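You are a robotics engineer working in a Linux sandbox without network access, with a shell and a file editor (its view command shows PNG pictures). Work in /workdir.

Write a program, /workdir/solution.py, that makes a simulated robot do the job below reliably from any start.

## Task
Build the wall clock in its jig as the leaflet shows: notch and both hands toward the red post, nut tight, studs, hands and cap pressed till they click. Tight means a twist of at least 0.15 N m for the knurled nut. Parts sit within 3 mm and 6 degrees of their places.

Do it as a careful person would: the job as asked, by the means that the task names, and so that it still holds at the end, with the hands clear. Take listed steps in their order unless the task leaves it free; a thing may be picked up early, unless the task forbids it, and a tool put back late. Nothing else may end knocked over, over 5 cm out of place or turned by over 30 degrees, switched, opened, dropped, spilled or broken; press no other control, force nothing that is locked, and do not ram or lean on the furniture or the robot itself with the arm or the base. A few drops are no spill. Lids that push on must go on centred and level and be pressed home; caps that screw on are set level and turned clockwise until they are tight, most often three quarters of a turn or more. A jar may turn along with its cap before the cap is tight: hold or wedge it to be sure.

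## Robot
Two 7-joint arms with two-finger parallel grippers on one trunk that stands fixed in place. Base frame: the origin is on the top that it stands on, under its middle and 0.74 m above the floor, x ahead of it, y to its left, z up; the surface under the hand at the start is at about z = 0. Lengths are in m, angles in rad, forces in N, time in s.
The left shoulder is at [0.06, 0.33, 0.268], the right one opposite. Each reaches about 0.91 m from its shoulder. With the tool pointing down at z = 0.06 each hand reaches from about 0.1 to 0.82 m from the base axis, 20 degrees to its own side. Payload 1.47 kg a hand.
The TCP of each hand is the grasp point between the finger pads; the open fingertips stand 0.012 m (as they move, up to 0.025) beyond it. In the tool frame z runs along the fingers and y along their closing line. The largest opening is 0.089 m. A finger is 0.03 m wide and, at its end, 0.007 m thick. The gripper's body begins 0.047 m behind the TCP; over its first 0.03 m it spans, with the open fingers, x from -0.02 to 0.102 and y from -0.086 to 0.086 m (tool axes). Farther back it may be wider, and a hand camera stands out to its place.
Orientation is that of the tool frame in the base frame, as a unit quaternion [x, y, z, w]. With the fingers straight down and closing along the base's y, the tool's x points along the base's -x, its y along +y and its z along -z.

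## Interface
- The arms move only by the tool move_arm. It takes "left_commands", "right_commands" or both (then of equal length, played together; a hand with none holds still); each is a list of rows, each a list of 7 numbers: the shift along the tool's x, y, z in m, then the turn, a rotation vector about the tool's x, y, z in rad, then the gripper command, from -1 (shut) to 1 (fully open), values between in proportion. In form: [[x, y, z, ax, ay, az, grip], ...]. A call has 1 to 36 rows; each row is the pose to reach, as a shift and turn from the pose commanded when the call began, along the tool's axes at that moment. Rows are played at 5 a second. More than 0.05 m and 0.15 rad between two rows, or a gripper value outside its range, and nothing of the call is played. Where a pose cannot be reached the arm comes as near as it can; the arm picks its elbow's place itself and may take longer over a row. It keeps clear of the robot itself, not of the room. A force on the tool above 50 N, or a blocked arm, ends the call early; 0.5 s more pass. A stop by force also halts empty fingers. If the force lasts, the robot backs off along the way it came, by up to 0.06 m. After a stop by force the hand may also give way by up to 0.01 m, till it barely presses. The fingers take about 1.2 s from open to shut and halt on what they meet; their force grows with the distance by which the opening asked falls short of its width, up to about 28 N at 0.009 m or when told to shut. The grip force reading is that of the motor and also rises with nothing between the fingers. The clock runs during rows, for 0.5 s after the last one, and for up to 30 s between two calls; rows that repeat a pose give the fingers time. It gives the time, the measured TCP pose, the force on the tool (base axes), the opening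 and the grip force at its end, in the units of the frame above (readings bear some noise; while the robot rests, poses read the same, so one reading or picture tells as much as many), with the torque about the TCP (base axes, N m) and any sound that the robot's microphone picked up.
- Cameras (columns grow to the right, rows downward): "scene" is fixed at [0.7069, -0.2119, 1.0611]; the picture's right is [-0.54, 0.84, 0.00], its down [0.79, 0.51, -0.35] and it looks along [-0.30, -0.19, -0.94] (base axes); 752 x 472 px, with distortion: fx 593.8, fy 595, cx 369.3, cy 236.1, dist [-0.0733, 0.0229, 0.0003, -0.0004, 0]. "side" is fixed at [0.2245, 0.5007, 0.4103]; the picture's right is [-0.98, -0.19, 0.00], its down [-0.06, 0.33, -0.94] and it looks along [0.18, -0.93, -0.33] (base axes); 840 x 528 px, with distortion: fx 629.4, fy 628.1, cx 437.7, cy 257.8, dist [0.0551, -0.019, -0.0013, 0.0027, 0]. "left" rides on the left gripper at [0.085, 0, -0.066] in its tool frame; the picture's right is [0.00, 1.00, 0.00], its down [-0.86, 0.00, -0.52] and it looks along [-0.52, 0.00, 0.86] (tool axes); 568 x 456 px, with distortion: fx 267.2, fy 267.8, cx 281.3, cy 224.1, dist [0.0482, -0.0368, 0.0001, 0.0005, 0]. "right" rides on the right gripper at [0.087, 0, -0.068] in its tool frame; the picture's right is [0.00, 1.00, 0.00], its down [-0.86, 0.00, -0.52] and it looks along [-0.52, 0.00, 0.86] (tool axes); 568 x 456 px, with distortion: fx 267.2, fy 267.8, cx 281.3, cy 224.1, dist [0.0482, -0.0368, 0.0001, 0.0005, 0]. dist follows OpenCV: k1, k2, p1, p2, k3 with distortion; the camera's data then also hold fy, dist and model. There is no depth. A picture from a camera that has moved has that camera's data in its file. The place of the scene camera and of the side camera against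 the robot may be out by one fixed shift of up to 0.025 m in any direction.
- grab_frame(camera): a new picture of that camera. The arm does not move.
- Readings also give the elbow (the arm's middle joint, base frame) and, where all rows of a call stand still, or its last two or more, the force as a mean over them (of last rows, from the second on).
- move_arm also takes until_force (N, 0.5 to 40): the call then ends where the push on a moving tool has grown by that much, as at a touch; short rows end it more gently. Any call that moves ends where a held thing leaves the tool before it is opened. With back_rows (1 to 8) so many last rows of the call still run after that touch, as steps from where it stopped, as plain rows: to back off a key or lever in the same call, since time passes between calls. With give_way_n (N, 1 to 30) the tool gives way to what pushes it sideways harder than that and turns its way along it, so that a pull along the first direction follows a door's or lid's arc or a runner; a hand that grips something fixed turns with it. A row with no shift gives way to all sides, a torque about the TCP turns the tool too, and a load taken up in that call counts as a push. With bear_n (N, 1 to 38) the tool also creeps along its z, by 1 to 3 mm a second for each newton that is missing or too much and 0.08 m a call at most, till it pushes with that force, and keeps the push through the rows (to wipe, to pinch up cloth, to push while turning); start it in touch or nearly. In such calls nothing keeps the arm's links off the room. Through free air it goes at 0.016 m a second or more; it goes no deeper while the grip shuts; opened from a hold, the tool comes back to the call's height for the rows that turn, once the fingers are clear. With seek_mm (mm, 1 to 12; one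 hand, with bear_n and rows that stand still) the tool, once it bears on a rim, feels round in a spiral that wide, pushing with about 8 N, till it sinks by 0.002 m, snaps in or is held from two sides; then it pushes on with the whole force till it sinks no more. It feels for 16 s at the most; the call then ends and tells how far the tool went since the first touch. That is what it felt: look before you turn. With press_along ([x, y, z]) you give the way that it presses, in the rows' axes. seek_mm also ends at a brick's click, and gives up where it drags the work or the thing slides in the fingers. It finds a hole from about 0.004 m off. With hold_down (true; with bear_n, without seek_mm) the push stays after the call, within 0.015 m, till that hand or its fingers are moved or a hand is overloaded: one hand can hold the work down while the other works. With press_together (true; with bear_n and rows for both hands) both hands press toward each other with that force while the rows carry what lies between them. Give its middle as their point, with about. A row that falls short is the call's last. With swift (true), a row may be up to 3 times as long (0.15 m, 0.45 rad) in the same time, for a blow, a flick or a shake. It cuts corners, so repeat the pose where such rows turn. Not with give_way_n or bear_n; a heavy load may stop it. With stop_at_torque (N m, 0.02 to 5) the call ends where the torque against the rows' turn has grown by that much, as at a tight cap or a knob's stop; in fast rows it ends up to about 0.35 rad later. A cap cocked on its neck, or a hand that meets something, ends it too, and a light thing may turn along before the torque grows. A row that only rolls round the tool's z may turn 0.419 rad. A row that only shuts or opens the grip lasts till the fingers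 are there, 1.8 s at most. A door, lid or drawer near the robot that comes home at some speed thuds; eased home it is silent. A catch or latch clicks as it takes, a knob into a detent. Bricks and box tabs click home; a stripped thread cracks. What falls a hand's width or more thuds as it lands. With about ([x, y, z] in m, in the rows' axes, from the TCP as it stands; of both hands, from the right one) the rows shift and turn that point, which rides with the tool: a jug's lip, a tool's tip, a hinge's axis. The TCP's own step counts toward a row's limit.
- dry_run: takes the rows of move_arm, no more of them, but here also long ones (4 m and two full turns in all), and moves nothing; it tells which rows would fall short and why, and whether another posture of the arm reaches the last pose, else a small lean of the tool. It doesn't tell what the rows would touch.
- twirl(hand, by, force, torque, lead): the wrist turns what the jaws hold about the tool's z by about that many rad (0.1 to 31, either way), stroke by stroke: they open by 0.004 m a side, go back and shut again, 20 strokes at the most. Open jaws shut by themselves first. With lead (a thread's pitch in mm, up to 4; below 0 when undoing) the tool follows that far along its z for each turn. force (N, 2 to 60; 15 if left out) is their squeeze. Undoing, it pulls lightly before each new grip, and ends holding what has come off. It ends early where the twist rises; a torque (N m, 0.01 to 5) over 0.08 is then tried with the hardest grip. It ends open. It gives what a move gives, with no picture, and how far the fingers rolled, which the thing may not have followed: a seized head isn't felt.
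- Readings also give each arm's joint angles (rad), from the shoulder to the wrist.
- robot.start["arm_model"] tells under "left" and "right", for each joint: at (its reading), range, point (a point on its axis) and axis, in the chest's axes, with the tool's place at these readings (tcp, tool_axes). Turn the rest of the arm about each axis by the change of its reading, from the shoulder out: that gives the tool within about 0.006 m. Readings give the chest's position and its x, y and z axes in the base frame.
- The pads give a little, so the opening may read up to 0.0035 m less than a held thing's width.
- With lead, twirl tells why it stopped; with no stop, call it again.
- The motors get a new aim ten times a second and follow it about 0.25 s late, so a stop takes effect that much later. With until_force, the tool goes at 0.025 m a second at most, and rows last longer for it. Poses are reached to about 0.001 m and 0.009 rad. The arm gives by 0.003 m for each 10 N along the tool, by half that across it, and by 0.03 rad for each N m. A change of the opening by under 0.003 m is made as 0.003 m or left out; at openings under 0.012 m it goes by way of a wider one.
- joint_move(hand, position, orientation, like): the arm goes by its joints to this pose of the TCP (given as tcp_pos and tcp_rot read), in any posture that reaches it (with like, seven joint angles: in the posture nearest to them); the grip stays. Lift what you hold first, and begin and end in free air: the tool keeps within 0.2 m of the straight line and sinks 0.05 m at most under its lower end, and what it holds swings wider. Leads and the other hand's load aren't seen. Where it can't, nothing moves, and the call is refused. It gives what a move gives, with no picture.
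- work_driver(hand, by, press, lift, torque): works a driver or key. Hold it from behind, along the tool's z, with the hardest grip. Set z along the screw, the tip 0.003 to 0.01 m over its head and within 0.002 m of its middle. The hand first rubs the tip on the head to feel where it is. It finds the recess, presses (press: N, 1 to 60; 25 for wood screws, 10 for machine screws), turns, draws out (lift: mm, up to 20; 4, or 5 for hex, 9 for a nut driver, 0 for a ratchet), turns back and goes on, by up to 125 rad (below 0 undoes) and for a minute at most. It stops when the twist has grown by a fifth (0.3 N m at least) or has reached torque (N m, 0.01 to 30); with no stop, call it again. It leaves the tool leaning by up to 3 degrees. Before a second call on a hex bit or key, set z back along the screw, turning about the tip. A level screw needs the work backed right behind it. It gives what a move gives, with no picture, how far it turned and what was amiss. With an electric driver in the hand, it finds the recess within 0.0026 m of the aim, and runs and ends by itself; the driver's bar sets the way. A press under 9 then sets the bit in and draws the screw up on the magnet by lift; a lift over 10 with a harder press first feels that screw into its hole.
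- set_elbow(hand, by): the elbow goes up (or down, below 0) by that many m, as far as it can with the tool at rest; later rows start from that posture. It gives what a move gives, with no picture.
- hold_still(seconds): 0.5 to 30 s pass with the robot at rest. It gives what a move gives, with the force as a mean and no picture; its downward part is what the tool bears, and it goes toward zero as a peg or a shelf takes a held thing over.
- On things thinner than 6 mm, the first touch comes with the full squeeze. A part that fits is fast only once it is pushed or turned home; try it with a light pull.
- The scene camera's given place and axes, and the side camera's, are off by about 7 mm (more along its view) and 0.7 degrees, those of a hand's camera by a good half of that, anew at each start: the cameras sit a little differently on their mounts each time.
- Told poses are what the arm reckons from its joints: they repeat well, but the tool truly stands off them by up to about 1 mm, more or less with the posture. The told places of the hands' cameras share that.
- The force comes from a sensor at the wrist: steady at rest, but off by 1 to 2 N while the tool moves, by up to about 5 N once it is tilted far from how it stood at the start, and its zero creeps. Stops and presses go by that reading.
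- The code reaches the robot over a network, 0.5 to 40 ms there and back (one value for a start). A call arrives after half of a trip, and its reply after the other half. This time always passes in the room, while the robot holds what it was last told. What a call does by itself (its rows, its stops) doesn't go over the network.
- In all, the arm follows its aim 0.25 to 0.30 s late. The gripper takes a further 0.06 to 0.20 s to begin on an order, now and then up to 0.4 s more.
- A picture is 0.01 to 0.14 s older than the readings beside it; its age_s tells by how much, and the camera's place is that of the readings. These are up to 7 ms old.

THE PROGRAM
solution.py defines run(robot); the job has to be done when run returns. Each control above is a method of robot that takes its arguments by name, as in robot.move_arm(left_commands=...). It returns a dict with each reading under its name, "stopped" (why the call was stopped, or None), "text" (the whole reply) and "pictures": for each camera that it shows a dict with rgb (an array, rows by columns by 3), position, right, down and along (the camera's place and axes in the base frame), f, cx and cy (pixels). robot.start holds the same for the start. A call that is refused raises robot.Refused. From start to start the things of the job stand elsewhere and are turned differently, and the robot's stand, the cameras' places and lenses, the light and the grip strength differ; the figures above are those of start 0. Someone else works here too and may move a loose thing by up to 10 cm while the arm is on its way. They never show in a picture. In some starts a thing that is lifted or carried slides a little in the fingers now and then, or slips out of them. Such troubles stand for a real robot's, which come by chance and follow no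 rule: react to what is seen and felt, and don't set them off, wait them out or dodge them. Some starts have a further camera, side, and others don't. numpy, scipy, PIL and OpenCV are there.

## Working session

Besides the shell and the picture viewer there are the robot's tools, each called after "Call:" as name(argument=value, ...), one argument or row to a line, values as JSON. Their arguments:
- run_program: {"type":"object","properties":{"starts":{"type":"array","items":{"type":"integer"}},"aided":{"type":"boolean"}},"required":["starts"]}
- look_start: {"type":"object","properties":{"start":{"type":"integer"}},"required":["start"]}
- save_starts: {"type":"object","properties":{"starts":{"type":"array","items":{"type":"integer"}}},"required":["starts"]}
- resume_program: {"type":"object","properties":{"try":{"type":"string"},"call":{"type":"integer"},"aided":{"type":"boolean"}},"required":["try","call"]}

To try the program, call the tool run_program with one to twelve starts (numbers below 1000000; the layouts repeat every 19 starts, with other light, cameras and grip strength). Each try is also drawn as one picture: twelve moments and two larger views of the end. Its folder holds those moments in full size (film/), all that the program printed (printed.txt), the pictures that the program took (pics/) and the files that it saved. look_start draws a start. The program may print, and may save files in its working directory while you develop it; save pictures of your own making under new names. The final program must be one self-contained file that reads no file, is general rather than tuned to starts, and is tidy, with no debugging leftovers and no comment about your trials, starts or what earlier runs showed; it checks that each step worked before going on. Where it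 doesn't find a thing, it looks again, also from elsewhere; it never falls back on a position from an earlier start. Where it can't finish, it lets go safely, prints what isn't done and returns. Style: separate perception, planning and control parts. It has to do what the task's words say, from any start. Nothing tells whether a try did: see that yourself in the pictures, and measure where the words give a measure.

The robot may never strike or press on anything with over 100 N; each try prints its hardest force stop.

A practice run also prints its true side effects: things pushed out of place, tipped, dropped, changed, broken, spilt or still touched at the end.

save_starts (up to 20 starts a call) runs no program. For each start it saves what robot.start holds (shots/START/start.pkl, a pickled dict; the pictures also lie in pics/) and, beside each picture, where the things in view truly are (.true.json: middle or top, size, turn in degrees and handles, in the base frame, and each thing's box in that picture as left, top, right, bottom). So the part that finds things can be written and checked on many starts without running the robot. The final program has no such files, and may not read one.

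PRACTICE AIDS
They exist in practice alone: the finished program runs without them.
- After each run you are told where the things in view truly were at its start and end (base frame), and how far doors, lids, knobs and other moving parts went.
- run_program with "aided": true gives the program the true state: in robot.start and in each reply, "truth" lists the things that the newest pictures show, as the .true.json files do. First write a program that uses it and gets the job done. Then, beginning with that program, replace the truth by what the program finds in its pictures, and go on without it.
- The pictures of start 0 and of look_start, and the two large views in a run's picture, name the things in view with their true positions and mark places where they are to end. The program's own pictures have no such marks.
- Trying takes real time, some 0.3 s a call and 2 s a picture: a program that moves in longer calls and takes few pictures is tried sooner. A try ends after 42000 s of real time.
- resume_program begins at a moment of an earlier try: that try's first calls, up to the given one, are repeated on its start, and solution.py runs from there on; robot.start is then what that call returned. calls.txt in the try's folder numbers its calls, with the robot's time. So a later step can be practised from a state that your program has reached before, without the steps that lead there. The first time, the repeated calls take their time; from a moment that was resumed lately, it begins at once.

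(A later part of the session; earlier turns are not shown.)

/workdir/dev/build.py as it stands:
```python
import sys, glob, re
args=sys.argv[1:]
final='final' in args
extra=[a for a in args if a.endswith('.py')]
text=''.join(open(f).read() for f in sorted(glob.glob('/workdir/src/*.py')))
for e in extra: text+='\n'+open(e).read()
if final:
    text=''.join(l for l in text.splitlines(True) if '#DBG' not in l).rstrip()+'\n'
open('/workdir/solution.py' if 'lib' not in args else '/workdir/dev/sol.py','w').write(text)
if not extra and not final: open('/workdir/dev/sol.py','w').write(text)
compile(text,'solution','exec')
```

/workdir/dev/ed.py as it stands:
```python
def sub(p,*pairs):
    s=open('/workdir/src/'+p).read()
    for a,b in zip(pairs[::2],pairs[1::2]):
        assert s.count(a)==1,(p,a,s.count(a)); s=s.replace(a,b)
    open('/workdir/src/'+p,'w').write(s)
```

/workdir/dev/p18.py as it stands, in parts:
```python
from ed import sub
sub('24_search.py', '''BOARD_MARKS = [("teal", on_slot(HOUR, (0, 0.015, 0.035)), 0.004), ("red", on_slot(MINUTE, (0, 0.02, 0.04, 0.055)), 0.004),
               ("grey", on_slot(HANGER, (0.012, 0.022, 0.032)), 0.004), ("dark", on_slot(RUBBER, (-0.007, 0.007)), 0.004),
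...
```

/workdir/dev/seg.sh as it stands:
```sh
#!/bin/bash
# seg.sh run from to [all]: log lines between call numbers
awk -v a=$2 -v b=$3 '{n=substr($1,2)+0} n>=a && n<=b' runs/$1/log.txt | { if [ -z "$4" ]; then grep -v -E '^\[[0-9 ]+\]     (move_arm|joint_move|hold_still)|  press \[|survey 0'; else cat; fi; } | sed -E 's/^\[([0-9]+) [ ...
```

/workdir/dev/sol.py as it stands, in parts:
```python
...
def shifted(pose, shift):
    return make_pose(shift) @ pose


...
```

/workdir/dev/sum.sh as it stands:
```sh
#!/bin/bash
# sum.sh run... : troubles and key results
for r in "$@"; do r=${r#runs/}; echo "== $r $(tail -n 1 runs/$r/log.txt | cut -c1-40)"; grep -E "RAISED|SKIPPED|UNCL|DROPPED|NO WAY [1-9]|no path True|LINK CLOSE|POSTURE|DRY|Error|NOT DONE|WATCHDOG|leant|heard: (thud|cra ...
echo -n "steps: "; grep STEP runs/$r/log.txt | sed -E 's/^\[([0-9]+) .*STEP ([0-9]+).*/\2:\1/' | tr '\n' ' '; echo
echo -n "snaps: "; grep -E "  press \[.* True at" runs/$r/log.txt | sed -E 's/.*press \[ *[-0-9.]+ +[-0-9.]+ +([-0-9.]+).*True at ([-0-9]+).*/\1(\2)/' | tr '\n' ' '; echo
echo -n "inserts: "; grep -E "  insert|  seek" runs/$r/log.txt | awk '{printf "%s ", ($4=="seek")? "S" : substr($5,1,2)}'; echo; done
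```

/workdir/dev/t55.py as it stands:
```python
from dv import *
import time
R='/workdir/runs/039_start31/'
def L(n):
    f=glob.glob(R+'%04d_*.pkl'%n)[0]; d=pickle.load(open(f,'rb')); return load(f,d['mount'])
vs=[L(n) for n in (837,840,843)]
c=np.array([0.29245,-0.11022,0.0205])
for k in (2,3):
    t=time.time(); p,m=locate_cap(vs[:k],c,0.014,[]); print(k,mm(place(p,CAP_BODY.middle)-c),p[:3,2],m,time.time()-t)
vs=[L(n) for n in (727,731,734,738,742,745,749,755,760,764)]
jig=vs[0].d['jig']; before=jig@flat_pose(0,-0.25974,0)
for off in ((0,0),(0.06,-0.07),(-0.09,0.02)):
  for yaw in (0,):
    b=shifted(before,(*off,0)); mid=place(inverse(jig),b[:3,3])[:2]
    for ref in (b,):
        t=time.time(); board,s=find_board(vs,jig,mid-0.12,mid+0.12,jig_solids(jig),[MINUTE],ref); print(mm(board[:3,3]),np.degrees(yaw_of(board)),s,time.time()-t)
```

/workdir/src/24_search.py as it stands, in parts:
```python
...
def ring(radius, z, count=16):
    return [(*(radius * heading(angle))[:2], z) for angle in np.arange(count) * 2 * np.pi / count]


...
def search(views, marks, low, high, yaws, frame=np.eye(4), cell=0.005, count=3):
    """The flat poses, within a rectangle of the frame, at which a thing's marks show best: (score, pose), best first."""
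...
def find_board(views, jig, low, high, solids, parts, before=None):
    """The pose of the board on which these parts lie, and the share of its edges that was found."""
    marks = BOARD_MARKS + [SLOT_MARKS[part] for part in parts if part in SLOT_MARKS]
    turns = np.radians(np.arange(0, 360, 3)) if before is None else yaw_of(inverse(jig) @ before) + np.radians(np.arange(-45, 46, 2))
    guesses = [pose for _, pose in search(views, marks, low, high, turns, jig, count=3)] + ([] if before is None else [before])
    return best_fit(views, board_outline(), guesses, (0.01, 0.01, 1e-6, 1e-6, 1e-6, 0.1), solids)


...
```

```bash
cd /workdir/dev && cat > p19.py <<'EOF'
from ed import sub
sub('24_search.py', '''    guesses = [pose for _, pose in search(views, marks, low, high, turns, jig, count=3)] + ([] if before is None else [before])
    return best_fit''', '''    guesses = [pose for _, pose in search(views, marks, low, high, turns, jig, count=2)]
    if before is not None:  # the few parts that are left tell less about it
        guesses += [before] + [shifted(pose, offset) for pose in guesses for offset in ring(0.007, 0, 4)]
    return best_fit''')
EOF
python3 p19.py && cd .. && python3 dev/build.py lib && cd dev && python3 t55.py && cat e20.py && cat ../src/40_control.py && cat ../src/34_grasps.py
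```

```text
2 [-8.97 -4.75 -0.75] [0. 0. 1.] 0.007741935483870961 0.16120386123657227
3 [-8.9  -4.76 -0.59] [0. 0. 1.] 0.0825806451612903 0.4374394416809082
[ 311.72 -210.78    0.  ] -131.38395597682543 0.7723270440251573 1.5822503566741943
[ 311.72 -210.78    0.  ] -131.38587933629128 0.7704402515723271 1.2976305484771729
[ 311.73 -210.78    0.  ] -131.3847421267355 0.7715355805243446 1.2343823909759521
RESUME='/workdir/runs/037_start21/state_09.pk'
class _Done(BaseException): pass
def _exp(self, index, seat, spread):
    rig, arm = self.rig, self.arm
    start = seat[2, 3] + STUD_PIN + 0.004
    def land(off):
        arm.settle(seat @ flat_pose(*off, 0, start - seat[2, 3]) @ inverse(rig.load.held), 0.004 * Z, about=rig.load.held[:3, 3])
        un = arm.wrench
        arm.touch((seat[2, 3] - 0.002 - rig.load_pose[2, 3]) * Z, 2.5)
        return un
    def where(): return mm((inverse(seat) @ rig.load_pose)[:3, 3])
    def up(): arm.shift((start - rig.load_pose[2, 3]) * Z, stride=0.005)
    def truth():
        arm.picture(); _snap(rig, 'x'); _tell(rig, STUD_BODY, rig.load_pose)
    land((-0.005, 0)); log('EXP ref', where()); up()
    offs = [(0, 0)] + [tuple(r * heading(a + k)[:2]) for r, k in ((0.001, 0), (0.0016, 0.8)) for a in np.arange(4) * np.pi / 2]
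    for name in 'ABC':
        for off in offs:
            un = land(off); first = where(); F = []
            if name == 'A':
                arm.touch(-0.006 * Z, 5)
            elif name == 'B':
                C = arm.kinematics.compliance(arm.posture); load = np.zeros(6)
                for _ in range(4):
                    push = (5 - load[2]) * Z - load[:3] * (1.0, 1.0, 0)
                    give = C @ np.r_[push, np.zeros(3)]
                    aim = shifted(arm.aim, -give[:3]); arm.play([aim] * 3); arm.aim = aim
                    load = arm.wrench - un; F.append(np.r_[load[:3].round(1), where()[2]])
            else:
                arm.play([arm.aim] * 3, bear_n=4, seek_mm=2, press_along=[*map(float, -arm.aim[2, :3])]); arm.aim = arm.pose
            log('EXP', name, first, '->', where(), 'w', mm(arm.opening), *F); truth(); up()
            if arm.opening < 0.008: raise _Done
    raise _Done
Job.set_stud = _exp
# ======================================================================================================================
# Control
# ======================================================================================================================

class Arm:
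    """Moves one arm and keeps its latest readings."""

    HARDEST_PRESS = 45

    def __init__(self, robot, side):
        self.robot, self.side = robot, side
        self.reply = robot.start
        self.kinematics = Kinematics(robot.start, side)
        self.planner = Planner(self.kinematics)
        self.aim = self.pose
        self.grip = self.grip_for(self.opening)
        self.snaps = 0  # how many have been heard
        self.lost_load = False

    @property
    def pose(self):
        return make_pose(self.reading("tcp_pos"), Rotation.from_quat(self.reading("tcp_rot")).as_matrix())

    @property
    def posture(self):
        return self.reading("joint angles")

    @property
    def opening(self):
        return float(self.reading("gripper_width"))

    @property
    def asked_opening(self):
        return (self.grip + 1) / 2 * FULL_OPENING

    @property
    def wrench(self):
        return np.r_[self.reading("wrist_force"), self.reading("wrist_torque")]

    def reading(self, name):
        return np.array(self.reply[f"{self.side}_{name}"], float)

    @staticmethod
    def grip_for(opening):
        return float(np.clip(2 * opening / FULL_OPENING - 1, -1, 1))

    def call(self, control, aim, **arguments):
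        """Runs a control and keeps track of the commanded pose, from which the next rows count."""
        _LOG['calls'] += 1  #DBG
        self.reply = getattr(self.robot, control)(**arguments)
        _LOG['t'] = self.reply['t']  #DBG
        self.snaps += "snap" in str(self.reply.get("heard"))
        self.lost_load |= "left the tool" in str(self.reply["stopped"])
        miss = np.eye(4) if aim is None else inverse(aim) @ self.pose
        off_course = np.linalg.norm(miss[:3, 3]) > 0.0016 or np.linalg.norm(turn_of(miss)) > 0.02
        self.aim = self.pose if aim is None or off_course else aim
        log('   ', control, {k: v for k, v in arguments.items() if 'commands' not in k and k not in ('position', 'orientation', 'like', 'hand')} or '', 'p', mm(self.pose[:3, 3]), 'OFF %s %.3f' % (mm(miss[:3, 3]), np.linalg.norm(turn_of(miss))) if off_course else '', 'F', self.wrench[:3], 'w', mm(self.opening), ' | '.join(l for l in self.reply['text'].split('\n') if not l.startswith(('t:', 'left_', 'right_', 'chest')) and 'joints allow' not in l))  #DBG
        if 'hook' in _LOG: _LOG['hook'](self)  #DBG
        return self.reply

    def rows(self, poses):
        steps = inverse(self.aim) @ np.array(poses)
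        return {f"{self.side}_commands": [[*map(float, step[:3, 3]), *map(float, turn_of(step)), self.grip] for step in steps]}

    def play(self, poses, **options):
        """Passes the poses, one a row."""
        return self.call("move_arm", poses[-1], **self.rows(poses), **options)

    def can_pass(self, poses):
        """Whether the robot itself expects to get through these poses from where it stands."""
        _LOG['calls'] += 1  #DBG
        text = self.robot.dry_run(**self.rows(poses))["text"]
        if "would fall short" in text: log('DRY', text[text.find('would fall'):][:200])  #DBG
        return "would fall short" not in text

    def line(self, target, stride=0.03, swing=0.12, about=(0, 0, 0)):
        """Poses that lead from the commanded pose to the target while the tool's point `about` goes straight."""
        start, end = self.aim @ make_pose(about), target @ make_pose(about)
        step = inverse(start) @ end
        shift, turn = step[:3, 3], turn_of(step)
        count = int(np.ceil(max(np.linalg.norm(shift) / stride, np.linalg.norm(turn) / swing, 1)))
        count = max(min(count, 34), int(np.linalg.norm(shift) / 0.04) + 1, int(np.linalg.norm(turn) / 0.13) + 1)
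        return [start @ make_pose(shift * share, turn * share) @ make_pose(-np.array(about))
                for share in np.arange(1, count + 1) / count]

    def move(self, target, stride=0.03, swing=0.12, about=(0, 0, 0), rest=0, **options):
        """Goes straight to the target pose and tells whether it got there."""
        poses = self.line(target, stride, swing, about)
        reply = self.play(poses + poses[-1:] * rest, **options)
        return not reply["stopped"] and np.linalg.norm(self.pose[:3, 3] - target[:3, 3]) < 0.003

    def shift(self, shift, **options):
        return self.move(shifted(self.aim, shift), **options)

    def settle(self, target, away, tolerance=0.00025, about=(0, 0, 0)):
        """Comes up to the target from `away` again and again until the tool's point `about` lands squarely on it."""
        axis, wanted = unit(away), place(target, about)
        aim = target
        for attempt in range(8):
            self.play(self.line(shifted(aim, away)) + [aim, aim])
            miss = place(self.pose, about) - wanted
            across = miss - axis * (miss @ axis)
            if np.linalg.norm(across) < tolerance * (1 + attempt / 6) or self.lost_load:
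                break
            aim = shifted(aim, -across * (0.8 if np.linalg.norm(across) > 0.0006 else 0.35))
        return miss

    def touch(self, shift, force=3.0, stride=0.001):
        """Feels along the shift and tells whether it met something."""
        target = shifted(self.aim, shift)
        start = self.aim
        touched = bool(self.play(self.line(target, stride), until_force=force)["stopped"])
        if touched:
            way = unit(shift)
            self.aim = shifted(start, way * ((self.pose[:3, 3] - start[:3, 3]) @ way))
        return touched

    def press(self, unloaded, depth, off_centre=0.0):
        """Bears down from a touch, step by step and without sideways load, until something snaps; then eases off.

        With `off_centre` the push is shared between the open fingers so that it acts that far along the tool's y."""
        start, snaps, load = self.aim, self.snaps, np.zeros(6)
        compliance = self.kinematics.compliance(self.posture)
        lever, hinge = start[:3, :3] @ (0, off_centre, fingertip(self.opening)), start[:3, 0]
        for _ in range(20):
            push = min(4.0, self.HARDEST_PRESS + 1 - load[2]) * Z - load[:3] * (0.7, 0.7, 0)
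            imbalance = (load[3:] - np.cross(lever, load[:3])) @ hinge if off_centre else 0.0
            give = compliance @ np.r_[push, np.cross(lever, push) - imbalance * hinge]
            aim = shifted(turned(self.aim, self.aim[:3, 3], -give[3:]), -give[:3])
            reply = self.play([aim] * 3)
            load = self.wrench - unloaded
            log('  press', load, mm(self.pose[:3, 3] - start[:3, 3]), self.snaps > snaps, 'at', mm((load[3:] - np.cross(lever, load[:3])) @ hinge / max(load[2], 1)), 'turn', np.degrees(turn_of(inverse(start) @ self.pose)).round(2))  #DBG
            if reply["stopped"]:
                break
            self.aim = aim
            if self.snaps > snaps or load[2] > self.HARDEST_PRESS or start[2, 3] - self.pose[2, 3] > depth:
                break
        self.move(start, stride=0.005, swing=0.01)

    def seek(self):
        """Lets the tool feel round for a hole on whose rim its load stands."""
        self.play([self.aim] * 3, bear_n=5, seek_mm=3, press_along=[*map(float, -self.aim[2, :3])])
        self.aim = self.pose

    def set_opening(self, opening):
        self.grip = self.grip_for(opening)
        self.play([self.aim])

    def wait(self, seconds=0.6):
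        self.call("hold_still", self.aim, seconds=seconds)

    def follow(self, route, target):
        """Passes the postures of a route by joint moves and ends at the target pose; a refused leg is halved."""
        stops = []
        for first, last in zip(route, route[1:]):
            ends = self.kinematics.forward(np.linspace(first, last, 5))[:, :3, 3]
            length = np.linalg.norm(np.diff(ends, axis=0), axis=1).sum()
            sag = min(ends[0, 2], ends[-1, 2]) - ends[:, 2].min()
            count = int(max(length / 0.4, np.abs(last - first)[:6].max() / 1.3, min(sag / 0.02, 2))) + 1
            stops += list(np.linspace(first, last, count + 1)[1:])
        for _ in range(len(stops) + 30):
            pose = self.kinematics.forward(stops[0])[0] if len(stops) > 1 else target
            try:
                self.call("joint_move", pose, hand=self.side, position=[*map(float, pose[:3, 3])],
                          orientation=[*map(float, Rotation.from_matrix(pose[:3, :3]).as_quat())],
                          like=[*map(float, stops[0])])
            except self.robot.Refused as refusal:
                log('refused', refusal, self.posture, stops[0])  #DBG
                if np.abs(stops[0] - self.posture).max() < 0.15:
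                    return False
                stops.insert(0, (stops[0] + self.posture) / 2)
                continue
            stray = np.abs(self.posture - stops.pop(0)).max()
            if stray > 0.25: log('POSTURE differs', stray, self.posture)  #DBG
            if self.reply["stopped"] or (stops and stray > 0.6):
                return False
            if not stops:
                return True
        return False

    def picture(self, camera=None):
        camera = camera or self.side
        _LOG['calls'] += 1  #DBG
        self.grabbed = self.robot.grab_frame(camera=camera)  #DBG
        return self.grabbed["pictures"][camera]  #DBG
        return self.robot.grab_frame(camera=camera)["pictures"][camera]


# ----------------------------------------------------------------------------------------------------------------------
# Grasps
# ----------------------------------------------------------------------------------------------------------------------

TIP = fingertip(0.015)
ALL_ROUND = np.arange(12) * np.pi / 6
PAD_END = TIP - 0.002
STUD_OFFSET = -0.0115  # a stud is held at the pads' edge, so that its pin stands clear of the fingers


@dataclass
class Grasp:
    tool: np.ndarray
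    width: float  # of the part between the pads
    gap: float = 0.011  # by how much more the jaws are open before they shut
    cost: float = 0.0
    spare: float = 0.001  # the fingertips feel for what the part lies on and stay this far off it; None if they don't
    from_above: bool = False  # whether the hand comes straight down rather than along its fingers

    @property
    def way(self):
        return -Z if self.from_above else self.tool[:3, 2]

    def back(self, distance):
        return shifted(self.tool, -distance * self.way)

    def chain(self):
        """Above the part, and at the part with enough lift for the clearance from its support not to count."""
        return [self.back(0.025), shifted(self.tool, 0.0025 * Z)]

    def likeness(self, other):
        """1 if the fingers stand as they do in the other grasp; near 0 if they are elsewhere or turned by half a radian."""
        step = inverse(self.tool) @ other.tool
        return np.exp((abs(step[1, 1]) + step[2, 2] - 2) / 0.04 - (np.linalg.norm(step[:3, 3]) / 0.02) ** 2)

    def following(self, old, new):
        """The grasp after its part has turned out to lie at the new pose rather than the old one."""
        tool = turned(self.tool, old[:3, 3], turn_of(new @ inverse(old)) * Z)
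        return replace(self, tool=shifted(tool, (new - old)[:3, 3] * (1, 1, 0)))


def fingers_at(point, yaw, lean=0.0, offset=0.0):
    """The tool pose that has a point between the fingertips, `offset` from their middle toward the camera."""
    return hand_down(point, yaw, lean) @ make_pose((-offset, 0, -TIP))


def lowest_corner(tool):
    return place(tool, [(-FINGER_HALF_WIDTH, 0, TIP), (FINGER_HALF_WIDTH, 0, TIP)])[:, 2].min()


def squared(held):
    """The pose of a part in the tool frame once the pads have centred it and turned its flanks to themselves."""
    axis = held[:3, 2]
    if abs(axis[1]) > 0.7:
        return held
    return shifted(turned(held, held[:3, 3], np.cross(axis, unit(axis * (1, 0, 1)))), -held[1, 3] * Y)


def distinct(grasps, count, step):
    """The best grasps that differ by about this step in how the hand is turned."""
    chosen = {}
    for grasp in sorted(grasps, key=lambda grasp: grasp.cost):
        chosen.setdefault(tuple(np.round(grasp.tool[:3, ::2] / step).flat), grasp)
    return list(chosen.values())[:count]


def part_grasps(part, pose, solids, awkward=False):
    """The grasps of a flat part, however it lies, that bring the pads far enough down its edges.

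    The pads end short of the fingertips, so on a bare surface only the corners of far-leaning fingers get a hold.
    For a part in an `awkward` place, more turns, offsets and openings of the hand are tried."""
    solids = [solid for solid in solids if solid.distance(pose[:3, 3]) < 0.2] + part_solids(part, pose)[1:] * (part is not HANGER)
    slants = [(0.0, 0.0), (-0.2, -0.009), (0.2, 0.009), (-0.6, -0.013), (0.6, 0.013), (-1.15, -0.0214)]
    slants += [(0.0, -0.011), (0.0, 0.011), (-0.9, -0.0165)] * awkward
    turns = np.arange(24) * np.pi / 12 if awkward else ALL_ROUND
    if part is HANGER or (part.blade and not awkward):
        turns = ALL_ROUND[::6]
    along = np.arctan2(-pose[0, 1], pose[1, 1]) if part.blade else np.arctan2(pose[1, 2], pose[0, 2] + 1e-9)
    sinks = np.linspace(0, max(part.height / 2 - part.tips, 0.0025), 9)
    width, grasps = 2 * part.radius, []
    for gap in (0.012, 0.005)[:1 + awkward]:
        balls = np.r_[gripper_balls(width + gap), gripper_balls(width)[:56]]
        for (rank, x), turn, (lean, offset) in itertools.product(enumerate(part.grips), turns, slants):
            edge = place(pose, x * X + np.linspace(0, part.height, 21)[:, None] * Z)
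            tool = fingers_at(edge[10], along + turn, lean, offset)
            tool = shifted(tool, (edge[10, 2] - lowest_corner(tool)) * Z)
            centres = place(tool, balls[:, :3]) - np.r_[-0.02, -0.01, sinks][:, None, None] * Z
            free = int(np.cumprod((distance_to(solids, centres) - balls[:, 3]).min(1) > -0.0005).sum()) - 2
            if free <= 0:
                continue
            tool, grounded = shifted(tool, -sinks[free - 1] * Z), free < len(sinks)
            across, upward, ahead = place(inverse(tool), edge).T
            hold = part.height * np.mean((np.abs(across) < FINGER_HALF_WIDTH) & (ahead < PAD_END))
            if hold > 0.0006:
                cost = (2.2 * abs(lean) ** 0.5 + 1500 * max(0.0018 - hold, 0) + 0.5 * grounded + 0.2 * rank + 30 * abs(offset) * (lean == 0)
                        + 1.0 * (gap < 0.01) + 2.0 * abs(np.sin(turn)) * bool(part.blade) + 3 * abs(upward[-1] - upward[0]) / part.height)
                grasps.append(Grasp(tool, width, gap, cost, 0.0 if grounded else None, True))
    return distinct(grasps, 70, 0.4) if awkward else distinct(grasps, 14, 0.1)


def mounting_grasps(item, level):
    """The grasps in which a loose part can be mounted; there are none if it lies the wrong way."""
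    foot = item.centre * (1, 1, 0) + (level + 0.001) * Z
    if item.body is STUD_BODY:
        tools = [fingers_at(foot, np.arctan2(item.axis[1], item.axis[0]), 0, STUD_OFFSET)] if abs(item.axis[2]) < 0.15 else []
    else:
        tools = [fingers_at(foot + 0.001 * Z, yaw) for yaw in ALL_ROUND] if item.axis[2] > 0.98 else []
    return [Grasp(tool, item.body.width) for tool in tools]


def regrasp(body, pose):
    """A grasp in which a loose part could be mounted once it has been let go at this pose and has come to rest."""
    axis = pose[:3, 2] * (1, 1, 0) + 1e-6 * X if body is STUD_BODY else Z
    return mounting_grasps(Item(body, axis_pose(body, place(pose, body.middle), axis)), 0.004)[0]


def bites(item):
    """The ways for the jaws to shut on a loose part: yaws, turns away from them, line of touch, width and cost."""
    body, along = item.body, np.arctan2(item.axis[1], item.axis[0])
    flank = place(item.pose, np.linspace(0, body.height, 21)[:, None] * Z)
    if abs(item.axis[2]) > 0.97:
        yield [0.0], np.arange(48) * np.pi / 24, flank, body.width, np.zeros(48)
    else:
        turns = np.array([0, -0.2, 0.2, -0.4, 0.4] if body is STUD_BODY else [0.0])
        yield [along, along + np.pi], turns, flank, body.width, 2 * np.abs(turns)
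    if body is STUD_BODY and abs(item.axis[2]) < 0.15:
        ends = place(item.pose, (body.height - STUD_PIN) / 2 * Z) + np.linspace(-0.002, 0.002, 9)[:, None] * Z
        yield [along - np.pi / 2, along + np.pi / 2], np.zeros(1), ends, body.height + STUD_PIN, np.full(1, 0.8)


def shifting_grasps(item, level, gap, solids):
    """The best grasps of any kind, the jaws open by `gap` more than the part is wide, that keep the gripper clear."""
    solids = [solid for solid in solids if solid.distance(item.centre) < 0.3]
    best_offset = STUD_OFFSET if item.body is STUD_BODY and abs(item.axis[2]) > 0.97 else 0.0
    leans = np.outer((0.3, 0.6, 0.85, 1.05), (-1, 1)).ravel().tolist() + [0.0]
    offsets = np.outer((0.006, 0.0105, 0.013), (-1, 1)).ravel().tolist() + [0.0]
    grasps = []
    for yaws, turns, touch, width, turn_costs in bites(item):
        middle, balls = touch.mean(0), gripper_balls(width + gap)
        spins = np.array([turned(np.eye(4), middle, turn * Z) for turn in turns])
        for yaw, lean, offset, lift in itertools.product(yaws, leans, offsets, (0.001, 0.003, 0.005)):
            tool = fingers_at(middle, yaw, lean, offset)
            tool = tool @ make_pose(Z * (lowest_corner(tool) - level - lift) / np.cos(lean))
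            x, _, z = place(inverse(tool), touch).T
            hold = np.linalg.norm(touch[-1] - touch[0]) * np.mean((np.abs(x) < FINGER_HALF_WIDTH - 0.002) & (z < PAD_END))
            if hold > 0.0035:
                tools = spins @ tool
                centres = np.einsum("nab,mb->nma", tools[:, :3, :3], balls[:, :3]) + tools[:, None, :3, 3] + 0.0025 * Z
                clearances = (distance_to(solids, centres) - balls[:, 3]).min(1)
                costs = (0.8 * abs(lean) + 25 * abs(offset - best_offset) + 150 * max(0.007 - hold, 0) + turn_costs
                         + 500 * np.maximum(0.0035 - clearances, 0) + 0.0075 / gap)
                grasps += [Grasp(tools[index], width, gap, costs[index]) for index in np.flatnonzero(clearances > 0.0002)]
    return distinct(grasps, 60, 0.4)


def setting_down(thing, held):
    """The best two ways, each a cost and a tool pose, to set a part down at the origin so that it comes to rest the right way."""
    options = []
    for lean in np.arange(-23, 17) * 0.05:
        tool = hand_down(np.zeros(3), 0.0, lean)
        tool = shifted(tool, -place(tool @ held, thing.middle))
        underside, tilt = thing.underside(tool @ held), np.arccos(np.clip((tool @ held)[2, 2], -1, 1))
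        floor = min(underside, lowest_corner(tool))
        if thing is STUD_BODY:
            tilt = max(abs(np.pi / 2 - tilt) - 0.45 * (abs(held[2, 2]) > 0.8), 0)
        elif thing not in (CAP_BODY, HOUR, MINUTE):
            tilt = min(tilt, np.pi - tilt)
        options.append((6 * tilt + 150 * (underside - floor) + 0.1 * abs(lean), shifted(tool, -floor * Z)))
    return sorted(options, key=lambda option: option[0])[:2]


def righting_costs(grasps, thing, pose):
    """For each grasp of a part that lies at the pose, how hard it would be to set it down the right way."""
    return np.array([setting_down(thing, squared(inverse(grasp.tool) @ pose))[0][0] for grasp in grasps])


@dataclass
class Pinch:
    """A way to take the face by its rim: at an angle from the notch, with the tool's y up (1) or down (-1)."""
    angle: float
    side: int

    OPENING, DEPTH, PITCH, TILT, CARRY = 0.018, 0.016, np.radians(22), np.radians(8), 0.122

    def tool(self, face, pitch=0.0, depth=DEPTH):
        out, up = heading(self.angle), self.side * Z
        rim = out * FACE_RADIUS - FACE_THICKNESS / 2 * Z
        flat = make_pose(rim + out * (TIP - depth), np.array([np.cross(out, up), up, -out]).T)
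        return face @ turned(flat, rim, pitch * np.cross(out, Z))

    def scoop(self, face, share):
        """The stand is too low for a level hand, so the hand comes in pitched and tips the face up to meet it."""
        out = heading(self.angle)
        tipped = face @ turned(np.eye(4), -out * STAND_RADIUS - FACE_THICKNESS * Z, share * self.TILT * np.cross(out, Z))
        return self.tool(tipped, (1 - share) * self.PITCH)

    def chain(self, face, seat):
        """From before the face on its stand to behind the face on its seat."""
        lifted, over = (shifted(pose, (self.CARRY - pose[2, 3]) * Z) for pose in (face, seat))
        halfway = flat_pose(*(lifted + over)[:2, 3] / 2, yaw_of(lifted + over), self.CARRY)
        return [self.tool(face, self.PITCH, -0.015), self.scoop(face, 0), self.scoop(face, 1),
                self.tool(lifted), self.tool(halfway), *self.ending(seat)]

    def ending(self, seat):
        """Over the seat, on it, and drawn back from it."""
        face = shifted(seat, FACE_THICKNESS * Z)
        return [self.tool(shifted(face, (self.CARRY - face[2, 3]) * Z)), self.tool(face), self.tool(face, depth=-0.008)]


def notch_hook(face, turn, height, side, flip, lean):
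    """The tool pose that has one finger of the jaws, open by 0.05, in the notch of a face turned on its stand."""
    upright = hand_down((0.1095, side * 0.0285, fingertip(0.05) + height), flip)
    return face @ flat_pose(0, 0, turn) @ flat_pose(0.007 * max(-lean, 0), 0) @ turned(upright, (0.0945, 0, height), lean * Y)


class HoleSearch:
    """Works out how a held part is off from the places and heights at which it was stopped on its way down.

    Each barrier is given by the height of its top, its x in the part's frame and the play that the part has on it.
    A part that rests on a barrier may seem to be lower than that by `give`."""

    def __init__(self, barriers, spreads, give=0.0025):
        self.barriers, self.give = sorted(barriers, reverse=True), give
        random = np.random.default_rng(0)
        self.errors = random.normal(size=(4000, 3)) * spreads * random.choice([1, 2, 4], (4000, 1))
        self.weights = np.exp(-0.3 * np.linalg.norm(self.errors / np.maximum(spreads, 1e-9), axis=1))

    def is_through(self, height):
        return height < self.barriers[-1][0] - self.give

    def explains(self, height):
        return any(abs(top - height) < 0.0018 for top, _, _ in self.barriers)

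    def chances(self, offsets):
        """For each barrier, error and offset (x, y, yaw), the chance of passing."""
        x, y, yaw = np.moveaxis(self.errors + np.asarray(offsets)[..., None, :], -1, 0)
        return np.array([0.5 + 0.47 * np.tanh((play + 0.0002 - np.hypot(x, y + arm * yaw)) / 0.0003) for _, arm, play in self.barriers])

    def stopped(self, offset, height):
        """Takes a stop into account and tells the offset to try next."""
        index = int(np.argmin([abs(top - height) for top, _, _ in self.barriers]))
        chances = self.chances(offset)
        self.weights = self.weights * chances[:index].prod(0) * (1 - chances[index])
        self.weights /= self.weights.sum()
        trials = -self.errors[np.random.default_rng(0).choice(len(self.errors), 150, p=self.weights)]
        return trials[np.argmax(self.chances(trials).prod(0) @ self.weights)]


def shaft_barriers(hole, seat):
    """The steps of the shaft that a part with this hole has to pass."""
    return [(top, 0.0, max(hole - radius, 0.0003)) for radius, top in SHAFT_STEPS if top > seat + 0.002]
```

```bash
cd /workdir && python3 dev/build.py
```

```text
(no output)
```

Call:
run_program(
  starts=[32,33,37,45,26,29],
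  aided=true,
)

```text
start 32: the program ran to its end; ended at 1365 s after 863 calls; force stops 0; side effects: none; picture: runs/040_start32/film.png
truly, at the start (base frame, m): steel hanger middle [0.147, 0.015, 0.023], turned 129.0 degrees; rubber washer middle [0.289, 0.13, 0.024], turned -141.0 degrees; poured clock face middle [0.47, 0.443, 0.043], turned -129.0 degrees; brass washer middle [0.249, 0.097, 0.023], turned -141.0 degrees; knurled nut middle [0.4, 0.213, 0.015], turned 147.0 degrees; hour stud middle [0.297, 0.402, 0.006], turned 173.0 degrees; hour stud middle [0.261, 0.304, 0.006], turned 56.0 degrees; hour stud middle [0.375, 0.125, 0.008], turned -119.0 degrees; hour stud middle [0.106, -0.12, 0.006], turned -22.0 degrees; short hour hand middle [0.305, 0.069, 0.026], turned 129.0 degrees; long minute hand middle [0.211, -0.006, 0.026], turned 129.0 degrees; white cap middle [0.414, 0.256, 0.016], turned -124.0 degrees; leaflet middle [0.549, 0.028, 0.133], turned -132.0 degrees; drying stand middle [0.47, 0.443, 0.02], turned -129.0 degrees; clock movement middle [0.357, 0.251, 0.075], turned -135.0 degrees; parts board middle [0.215, 0.063, 0.011], turned -141.0 degrees
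truly, at the end (base frame, m): steel hanger middle [0.372, 0.236, 0.062], turned -136.0 degrees; rubber washer middle [0.356, 0.251, 0.064], turned -115.0 degrees; poured clock face middle [0.355, 0.251, 0.068], turned -134.0 degrees; brass washer middle [0.356, 0.251, 0.072], turned -110.0 degrees; knurled nut middle [0.356, 0.251, 0.078], turned 156.0 degrees; hour stud middle [0.411, 0.308, 0.074], turned -58.0 degrees; hour stud middle [0.298, 0.307, 0.074], turned 26.0 degrees; hour stud middle [0.299, 0.194, 0.074], turned -117.0 degrees; hour stud middle [0.413, 0.195, 0.074], turned -89.0 degrees; short hour hand middle [0.368, 0.239, 0.089], turned -135.0 degrees; long minute hand middle [0.375, 0.232, 0.096], turned -135.0 degrees; white cap middle [0.356, 0.251, 0.106], turned -124.0 degrees; clock movement middle [0.356, 0.251, 0.075], turned -135.0 degrees; parts board middle [0.215, 0.063, 0.011], turned -141.0 degrees; drying stand middle [0.47, 0.443, 0.02], turned -129.0 degrees; leaflet middle [0.55, 0.029, 0.133], turned -132.0 degrees

start 33: the program ran to its end; ended at 1383 s after 894 calls; force stops 0; side effects: none; picture: runs/040_start33/film.png
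truly, at the start (base frame, m): steel hanger middle [0.252, 0.154, 0.023], turned 135.0 degrees; rubber washer middle [0.382, 0.283, 0.024], turned -135.0 degrees; poured clock face middle [0.7, 0.596, 0.043], turned -137.0 degrees; brass washer middle [0.345, 0.246, 0.023], turned -135.0 degrees; knurled nut middle [0.458, 0.003, 0.005], turned 177.0 degrees; hour stud middle [0.188, 0.319, 0.006], turned -94.0 degrees; hour stud middle [0.199, 0.276, 0.006], turned -21.0 degrees; hour stud middle [0.465, 0.358, 0.016], turned 161.0 degrees; hour stud middle [0.502, 0.166, 0.006], turned 156.0 degrees; short hour hand middle [0.403, 0.224, 0.026], turned 135.0 degrees; long minute hand middle [0.318, 0.139, 0.026], turned 135.0 degrees; white cap middle [0.53, 0.236, 0.006], turned 6.0 degrees; clock movement middle [0.498, 0.393, 0.075], turned -135.0 degrees; parts board middle [0.315, 0.209, 0.011], turned -135.0 degrees; leaflet middle [0.708, 0.133, 0.133], turned -135.0 degrees
truly, at the end (base frame, m): steel hanger middle [0.514, 0.378, 0.062], turned -136.0 degrees; rubber washer middle [0.499, 0.394, 0.064], turned -96.0 degrees; poured clock face middle [0.498, 0.394, 0.068], turned -135.0 degrees; brass washer middle [0.499, 0.393, 0.072], turned -104.0 degrees; knurled nut middle [0.498, 0.393, 0.078], turned -154.0 degrees; hour stud middle [0.442, 0.337, 0.074], turned -40.0 degrees; hour stud middle [0.555, 0.45, 0.074], turned -81.0 degrees; hour stud middle [0.442, 0.451, 0.074], turned 148.0 degrees; hour stud middle [0.555, 0.337, 0.074], turned -89.0 degrees; short hour hand middle [0.51, 0.382, 0.089], turned -134.0 degrees; long minute hand middle [0.517, 0.374, 0.096], turned -136.0 degrees; white cap middle [0.498, 0.393, 0.106], turned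 20.0 degrees; clock movement middle [0.498, 0.393, 0.075], turned -135.0 degrees; parts board middle [0.315, 0.209, 0.011], turned -135.0 degrees; leaflet middle [0.708, 0.133, 0.133], turned -135.0 degrees; drying stand middle [0.7, 0.595, 0.02], turned -137.0 degrees

start 37: the program ran to its end; ended at 1282 s after 847 calls; force stops 0; side effects: none; picture: runs/040_start37/film.png
truly, at the start (base frame, m): steel hanger middle [0.278, -0.175, 0.023], turned 47.0 degrees; rubber washer middle [0.412, -0.299, 0.024], turned 137.0 degrees; poured clock face middle [0.678, -0.588, 0.043], turned 140.0 degrees; brass washer middle [0.374, -0.263, 0.023], turned 137.0 degrees; knurled nut middle [0.387, -0.377, 0.012], turned 145.0 degrees; hour stud middle [0.248, -0.074, 0.006], turned 101.0 degrees; hour stud middle [0.653, -0.196, 0.006], turned 4.0 degrees; hour stud middle [0.518, -0.097, 0.006], turned -98.0 degrees; hour stud middle [0.297, -0.349, 0.006], turned 119.0 degrees; short hour hand middle [0.354, -0.323, 0.026], turned 47.0 degrees; long minute hand middle [0.266, -0.241, 0.026], turned 47.0 degrees; white cap middle [0.65, -0.394, 0.006], turned 76.0 degrees; clock movement middle [0.534, -0.428, 0.075], turned 135.0 degrees; parts board middle [0.335, -0.235, 0.011], turned 137.0 degrees; leaflet middle [0.267, -0.604, 0.133], turned 121.0 degrees; drying stand middle [0.678, -0.588, 0.02], turned 140.0 degrees
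truly, at the end (base frame, m): steel hanger middle [0.519, -0.442, 0.062], turned 134.0 degrees; rubber washer middle [0.534, -0.427, 0.064], turned 135.0 degrees; poured clock face middle [0.534, -0.428, 0.068], turned 135.0 degrees; brass washer middle [0.534, -0.427, 0.072], turned 134.0 degrees; knurled nut middle [0.533, -0.428, 0.078], turned 151.0 degrees; hour stud middle [0.478, -0.371, 0.074], turned 92.0 degrees; hour stud middle [0.591, -0.484, 0.074], turned -130.0 degrees; hour stud middle [0.477, -0.484, 0.074], turned 88.0 degrees; hour stud middle [0.591, -0.371, 0.074], turned 92.0 degrees; short hour hand middle [0.521, -0.439, 0.089], turned 133.0 degrees; long minute hand middle [0.515, -0.447, 0.096], turned 136.0 degrees; white cap middle [0.533, -0.428, 0.106], turned 98.0 degrees; clock movement middle [0.533, -0.428, 0.075], turned 135.0 degrees; drying stand middle [0.678, -0.588, 0.02], turned 140.0 degrees; parts board middle [0.335, -0.235, 0.011], turned 137.0 degrees; leaflet middle [0.267, -0.604, 0.133], turned 121.0 degrees

start 45: the program ran to its end; ended at 1470 s after 937 calls; force stops 0; side effects: none; picture: runs/040_start45/film.png
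truly, at the start (base frame, m): steel hanger middle [0.205, 0.104, 0.023], turned 135.0 degrees; rubber washer middle [0.335, 0.232, 0.024], turned -135.0 degrees; poured clock face middle [0.505, 0.538, 0.043], turned -166.0 degrees; brass washer middle [0.298, 0.196, 0.023], turned -135.0 degrees; knurled nut middle [0.26, -0.014, 0.005], turned -105.0 degrees; hour stud middle [0.131, 0.217, 0.006], turned 160.0 degrees; hour stud middle [0.372, 0.307, 0.016], turned -104.0 degrees; hour stud middle [0.072, 0.043, 0.006], turned -67.0 degrees; hour stud middle [0.069, 0.088, 0.006], turned -66.0 degrees; short hour hand middle [0.357, 0.173, 0.026], turned 135.0 degrees; long minute hand middle [0.271, 0.089, 0.026], turned 135.0 degrees; white cap middle [0.28, 0.349, 0.006], turned -16.0 degrees; leaflet middle [0.613, 0.092, 0.133], turned -141.0 degrees; clock movement middle [0.428, 0.322, 0.075], turned -135.0 degrees; parts board middle [0.268, 0.158, 0.011], turned -135.0 degrees
truly, at the end (base frame, m): steel hanger middle [0.443, 0.308, 0.062], turned -135.0 degrees; rubber washer middle [0.428, 0.322, 0.064], turned -124.0 degrees; poured clock face middle [0.428, 0.323, 0.068], turned -135.0 degrees; brass washer middle [0.428, 0.322, 0.072], turned -107.0 degrees; knurled nut middle [0.428, 0.323, 0.078], turned -78.0 degrees; hour stud middle [0.485, 0.266, 0.074], turned 87.0 degrees; hour stud middle [0.485, 0.379, 0.074], turned 47.0 degrees; hour stud middle [0.371, 0.267, 0.074], turned -75.0 degrees; hour stud middle [0.372, 0.38, 0.074], turned -78.0 degrees; short hour hand middle [0.439, 0.311, 0.089], turned -134.0 degrees; long minute hand middle [0.446, 0.304, 0.096], turned -134.0 degrees; white cap middle [0.428, 0.323, 0.106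], turned -152.0 degrees; clock movement middle [0.428, 0.323, 0.075], turned -135.0 degrees; drying stand middle [0.505, 0.537, 0.02], turned -166.0 degrees; parts board middle [0.268, 0.158, 0.011], turned -135.0 degrees; leaflet middle [0.613, 0.092, 0.133], turned -141.0 degrees

start 26: the program ran to its end; ended at 1454 s after 954 calls; force stops 0; side effects: none; picture: runs/040_start26/film.png
truly, at the start (base frame, m): steel hanger middle [0.205, 0.104, 0.023], turned 135.0 degrees; rubber washer middle [0.335, 0.232, 0.024], turned -135.0 degrees; poured clock face middle [0.505, 0.538, 0.043], turned -166.0 degrees; brass washer middle [0.298, 0.196, 0.023], turned -135.0 degrees; knurled nut middle [0.26, -0.014, 0.005], turned -105.0 degrees; hour stud middle [0.131, 0.217, 0.006], turned 160.0 degrees; hour stud middle [0.372, 0.307, 0.016], turned -104.0 degrees; hour stud middle [0.072, 0.043, 0.006], turned -67.0 degrees; hour stud middle [0.069, 0.088, 0.006], turned -66.0 degrees; short hour hand middle [0.357, 0.173, 0.026], turned 135.0 degrees; long minute hand middle [0.271, 0.089, 0.026], turned 135.0 degrees; white cap middle [0.28, 0.349, 0.006], turned -16.0 degrees; leaflet middle [0.613, 0.092, 0.133], turned -141.0 degrees; clock movement middle [0.428, 0.322, 0.075], turned -135.0 degrees; parts board middle [0.268, 0.158, 0.011], turned -135.0 degrees
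truly, at the end (base frame, m): steel hanger middle [0.442, 0.307, 0.062], turned -136.0 degrees; rubber washer middle [0.428, 0.322, 0.064], turned -107.0 degrees; poured clock face middle [0.427, 0.322, 0.068], turned -135.0 degrees; brass washer middle [0.427, 0.321, 0.072], turned -107.0 degrees; knurled nut middle [0.427, 0.321, 0.078], turned -75.0 degrees; hour stud middle [0.484, 0.265, 0.074], turned 87.0 degrees; hour stud middle [0.485, 0.378, 0.074], turned -89.0 degrees; hour stud middle [0.371, 0.266, 0.074], turned -59.0 degrees; hour stud middle [0.371, 0.379, 0.074], turned -132.0 degrees; short hour hand middle [0.439, 0.31, 0.089], turned -135.0 degrees; long minute hand middle [0.446, 0.303, 0.096], turned -135.0 degrees; white cap middle [0.427, 0.321, 0.106], turned -74.0 degrees; clock movement middle [0.427, 0.321, 0.075], turned -135.0 degrees; parts board middle [0.268, 0.158, 0.011], turned -135.0 degrees; drying stand middle [0.505, 0.537, 0.02], turned -166.0 degrees; leaflet middle [0.613, 0.092, 0.133], turned -141.0 degrees

start 29: the program ran to its end; ended at 1330 s after 843 calls; force stops 0; side effects: none; picture: runs/040_start29/film.png
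truly, at the start (base frame, m): steel hanger middle [0.297, -0.101, 0.023], turned 19.0 degrees; rubber washer middle [0.357, -0.274, 0.024], turned 109.0 degrees; poured clock face middle [0.697, -0.592, 0.043], turned 160.0 degrees; brass washer middle [0.34, -0.225, 0.023], turned 109.0 degrees; knurled nut middle [0.576, -0.333, 0.005], turned -109.0 degrees; hour stud middle [0.52, -0.472, 0.016], turned 61.0 degrees; hour stud middle [0.536, -0.408, 0.016], turned 153.0 degrees; hour stud middle [0.231, -0.309, 0.006], turned -144.0 degrees; hour stud middle [0.521, -0.257, 0.006], turned -173.0 degrees; short hour hand middle [0.295, -0.268, 0.026], turned 19.0 degrees; long minute hand middle [0.255, -0.154, 0.026], turned 19.0 degrees; white cap middle [0.568, -0.472, 0.006], turned 41.0 degrees; clock movement middle [0.463, -0.428, 0.075], turned 135.0 degrees; leaflet middle [0.278, -0.676, 0.133], turned 148.0 degrees; parts board middle [0.32, -0.181, 0.011], turned 109.0 degrees
truly, at the end (base frame, m): steel hanger middle [0.448, -0.442, 0.062], turned 135.0 degrees; rubber washer middle [0.463, -0.428, 0.064], turned 75.0 degrees; poured clock face middle [0.463, -0.427, 0.068], turned 135.0 degrees; brass washer middle [0.462, -0.427, 0.072], turned 74.0 degrees; knurled nut middle [0.463, -0.428, 0.078], turned -147.0 degrees; hour stud middle [0.406, -0.371, 0.074], turned 86.0 degrees; hour stud middle [0.407, -0.484, 0.074], turned 70.0 degrees; hour stud middle [0.519, -0.37, 0.074], turned 107.0 degrees; hour stud middle [0.52, -0.483, 0.074], turned 72.0 degrees; short hour hand middle [0.451, -0.44, 0.089], turned 135.0 degrees; long minute hand middle [0.444, -0.447, 0.096], turned 135.0 degrees; white cap middle [0.463, -0.428,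 0.106], turned 28.0 degrees; clock movement middle [0.463, -0.428, 0.075], turned 135.0 degrees; parts board middle [0.32, -0.181, 0.011], turned 109.0 degrees; leaflet middle [0.278, -0.676, 0.133], turned 148.0 degrees; drying stand middle [0.697, -0.592, 0.02], turned 160.0 degrees
```

```bash
cd /workdir && bash dev/sum.sh runs/040_* | grep -v -E "POSTURE|^steps"; cat runs/040_*/printed.txt | head; cp solution.py dev/good_040.py; tar czf dev/src_040.tgz src; df -h /workdir | tail -1; du -sh runs
```

```text
== 040_start26 [953 1454 1898] END
284 NO WAY 36 0
287 NO WAY 18 0
526 NO WAY 10 0
831 RAISED the fingers missed the cap
snaps: 27.1(5) 34.4(6) 33.(-13) 38.7(-7) 19.2(-2) 15.(-2) 16.6(-0) 
inserts: ha ru cl br S nu st S st S st S st S st S st S st S ho mi S ca S 
== 040_start29 [842 1330 1680] END
snaps: 32.8(9) 22.8(-11) 27.3(10) 28.5(-9) 19.4(-0) 21.2(-0) 16.1(-0) 
inserts: ha ru cl br S nu S st S st S st S st S st S st S st S ho S mi S ca 
== 040_start32 [862 1365 1680] END
snaps: 28.3(4) 37.7(-5) 33.(-7) 35.8(8) 15.2(-8) 17.2(-0) 14.6(-1) 
inserts: ha ru S cl br nu st S st S st S st S st S st S st S ho mi ca 
== 040_start33 [893 1382 1833] END
80 RAISED the fingers met something above the stud
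88 RAISED the fingers cannot get at a stud
109 RAISED the fingers met something above the stud
501 NO WAY 36 0
505 NO WAY 18 0
520 LINK CLOSE 1.58 solid 3 ball 9 [ 1.114 0.796 0.115 2.389 2.642 -1.052 0.106]
525 LINK CLOSE -0.13 solid 3 ball 9 [ 1.105 0.778 0.145 2.351 2.662 -1.11 0.094]
551 RAISED the stud has moved
snaps: 21.4(7) 35.(3) 36.2(6) 29.3(-7) 13.1(4) 24.2(1) 21.1(-3) 
inserts: ha ru S cl br nu S st S st S st S st S st S st S st S ho S mi S ca S 
== 040_start37 [846 1282 1670] END
108 LINK CLOSE 0.44 solid 5 ball 2 [ 0.618 -0.487 0.007 2.92 0.002 0.71 1.368]
419 RAISED the stud slipped out of the fingers
420 DROPPED stud at [-195.82 -81.17 45.35]
snaps: 23.7(10) 33.5(-4) 24.7(9) 33.5(-9) 24.3(-1) 22.5(-1) 14.3(0) 
inserts: ha ru cl cl br S nu st S st S st S st S st S st S st S ho S mi ca 
== 040_start45 [936 1470 1853] END
327 NO WAY 36 0
330 NO WAY 18 0
582 NO WAY 9 0
800 RAISED the hour hand has moved
snaps: 17.9(9) 37.4(-7) 31.2(-9) 28.(-9) 12.6(-3) 13.(-3) 18.8(-0) 
inserts: ha ru S ru S ru S ru S ru S ru S ru S cl br nu st S st S st S st S st S st S st S ho S mi ca S 
/dev/vda        252G   13G   69G  16% /
12G	runs
```

```bash
cd /workdir && W=170 bash dev/seg.sh 040_start45 140 235 | grep -v refused | grep -A40 "STEP 4" | head -42; echo; W=170 bash dev/seg.sh 040_start45 765 815 | grep -v refused| head -20; echo; W=170 bash dev/seg.sh 040_start26 805 860 | grep -v refused | head -24
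```

```text
768 part hour hand [-4.73 3.68 0.49] -2.045 0.274 lean 0.0 cost 2.529e-08 0.024
768 TRUTH short hour hand tool [-5. 1.9 -0. ] jig [ 1.9 -5. 0. ] yaw -13 tilt 0 0 [0.022, 0.029]
783 board [ 2.38 -228.21 0. ] -0.463 0.822
794 match [0.76 0.54 0.51 0.47 0.46]
800 match [0.63 0.25 0.24 0.21 0.13]
800 fits [0.91, 0.8]
800 stray hour hand [ 63.73 -141.14 23.62] [-0.006 -0.055 0.998] 0.909
800 TRUTH short hour hand tool [ 0.4 -1.6 0.5] jig [ 0.9 1.3 -0.5] yaw 0 tilt 0 3 [0.022, 0.029]
800 RAISED the hour hand has moved
800 TROUBLE the hour hand the hour hand has moved 
809 part hour hand [-0.32 0.14 0.61] -0.035 0.926 lean 0.0 cost 0.0 0.027
809 TRUTH short hour hand tool [-1.1 -0.5 0.1] jig [ 0.8 0.9 -0.1] yaw 0 tilt 0 0 [0.022, 0.029]
811 take: touched False short -0.08
813 held [-0.23 -0.05 25.39] 14.1

814 inspect cap 2 [ 1.62 0.68 -1.44] [-0. 0. 1.] 0.030
814 TRUTH white cap tool [ 0.1 -1.1 -0.1] jig [-0.4 -1.1 0.1] yaw 74 tilt 0 0 [0.0, 0.011]
815 no path False
815 no path False
815 no path False
824 relocate [0.62 0.63 0.22] [ 0. -0. 0.] 0.270
824 TRUTH white cap tool [-93.5 15.1 0.3] jig [ 9.9 94.2 -0.1] yaw 67 tilt 0 0 [0.0, 0.011]
826 take: touched True short -1.38
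831 RAISED the fingers missed the cap
831 TROUBLE the cap the fingers missed the cap 
845 inspect cap 3 [ 7.94 -2.45 0.61] [0.873 0.487 0. ] 0.378
845 TRUTH white cap tool [ 82. -12.5 -37.9] jig [ 2.5 91.2 -0.5] yaw 38 tilt 0 90 [0.0, 0.011]
856 found cap [353.53 410.49 5.48] [0. 0. 1.] 0.0
856 missing []
```

```bash
cd /workdir && grep -E "STEP [45]" runs/040_start45/log.txt; W=170 bash dev/seg.sh 040_start45 235 300 | grep -E "insert|seek|rubber|shaft|held" | head -42; grep -n "RUBBER = \|RUBBER =\|^SHAFT_STEPS\|^HANGER\|^BRASS\|^NUT\|^HOUR\|^MINUTE\|^CAP" src/10_models.py
```

```text
[134 205 195] STEP 4 the rubber washer
[207 325 354] STEP 5 the clock face
251 held [ 0.29 0.15 22. ] 19.9
262 insert brass washer offset [-0.15 0.12] -0.07 stop 74.9 True
270 shaft [ 0.87 -0.77 2.01] 0.689 2
290 held [-0.1 -0.01 25.38] 23.9
299 insert nut offset [-0.21 -0.02] -0.22 stop 78.13 True
11:SHAFT_STEPS = [(0.004, 0.085), (0.0027, 0.093), (0.0018, 0.1), (0.0012, 0.105)]  # radius and top of each step
61:HANGER = Part("hanger", 0.01, 0.0043, 0.002, 0.061, (-0.005, -0.062, -np.pi / 2), -0.002,
63:RUBBER = Part("rubber washer", 0.0105, 0.0044, 0.003, 0.063, (-0.005, 0.1, 0.0), -0.002)
64:BRASS = Part("brass washer", 0.01, 0.0043, 0.002, 0.072, (-0.005, 0.048, 0.0), -0.003)
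65:NUT = Part("nut", 0.0125, 0.004, 0.009, 0.074)
66:HOUR = Part("hour hand", 0.007, 0.0026, 0.007, 0.086, (0.052, 0.09, -np.pi / 2), 0.001,
68:MINUTE = Part("minute hand", 0.007, 0.00175, 0.007, 0.093, (0.052, -0.02, -np.pi / 2), 0.001,
70:CAP = Part("cap", 0.0065, 0.0015, 0.011, 0.1)
109:NUT_BODY = Body("nut", (((0.0125, 0.0), (0.0125, 0.009)),))
110:CAP_BODY = Body("cap", (((0.0065, 0.0), (0.0065, 0.009), (0.0045, 0.011), (0.005, 0.002)),))
```

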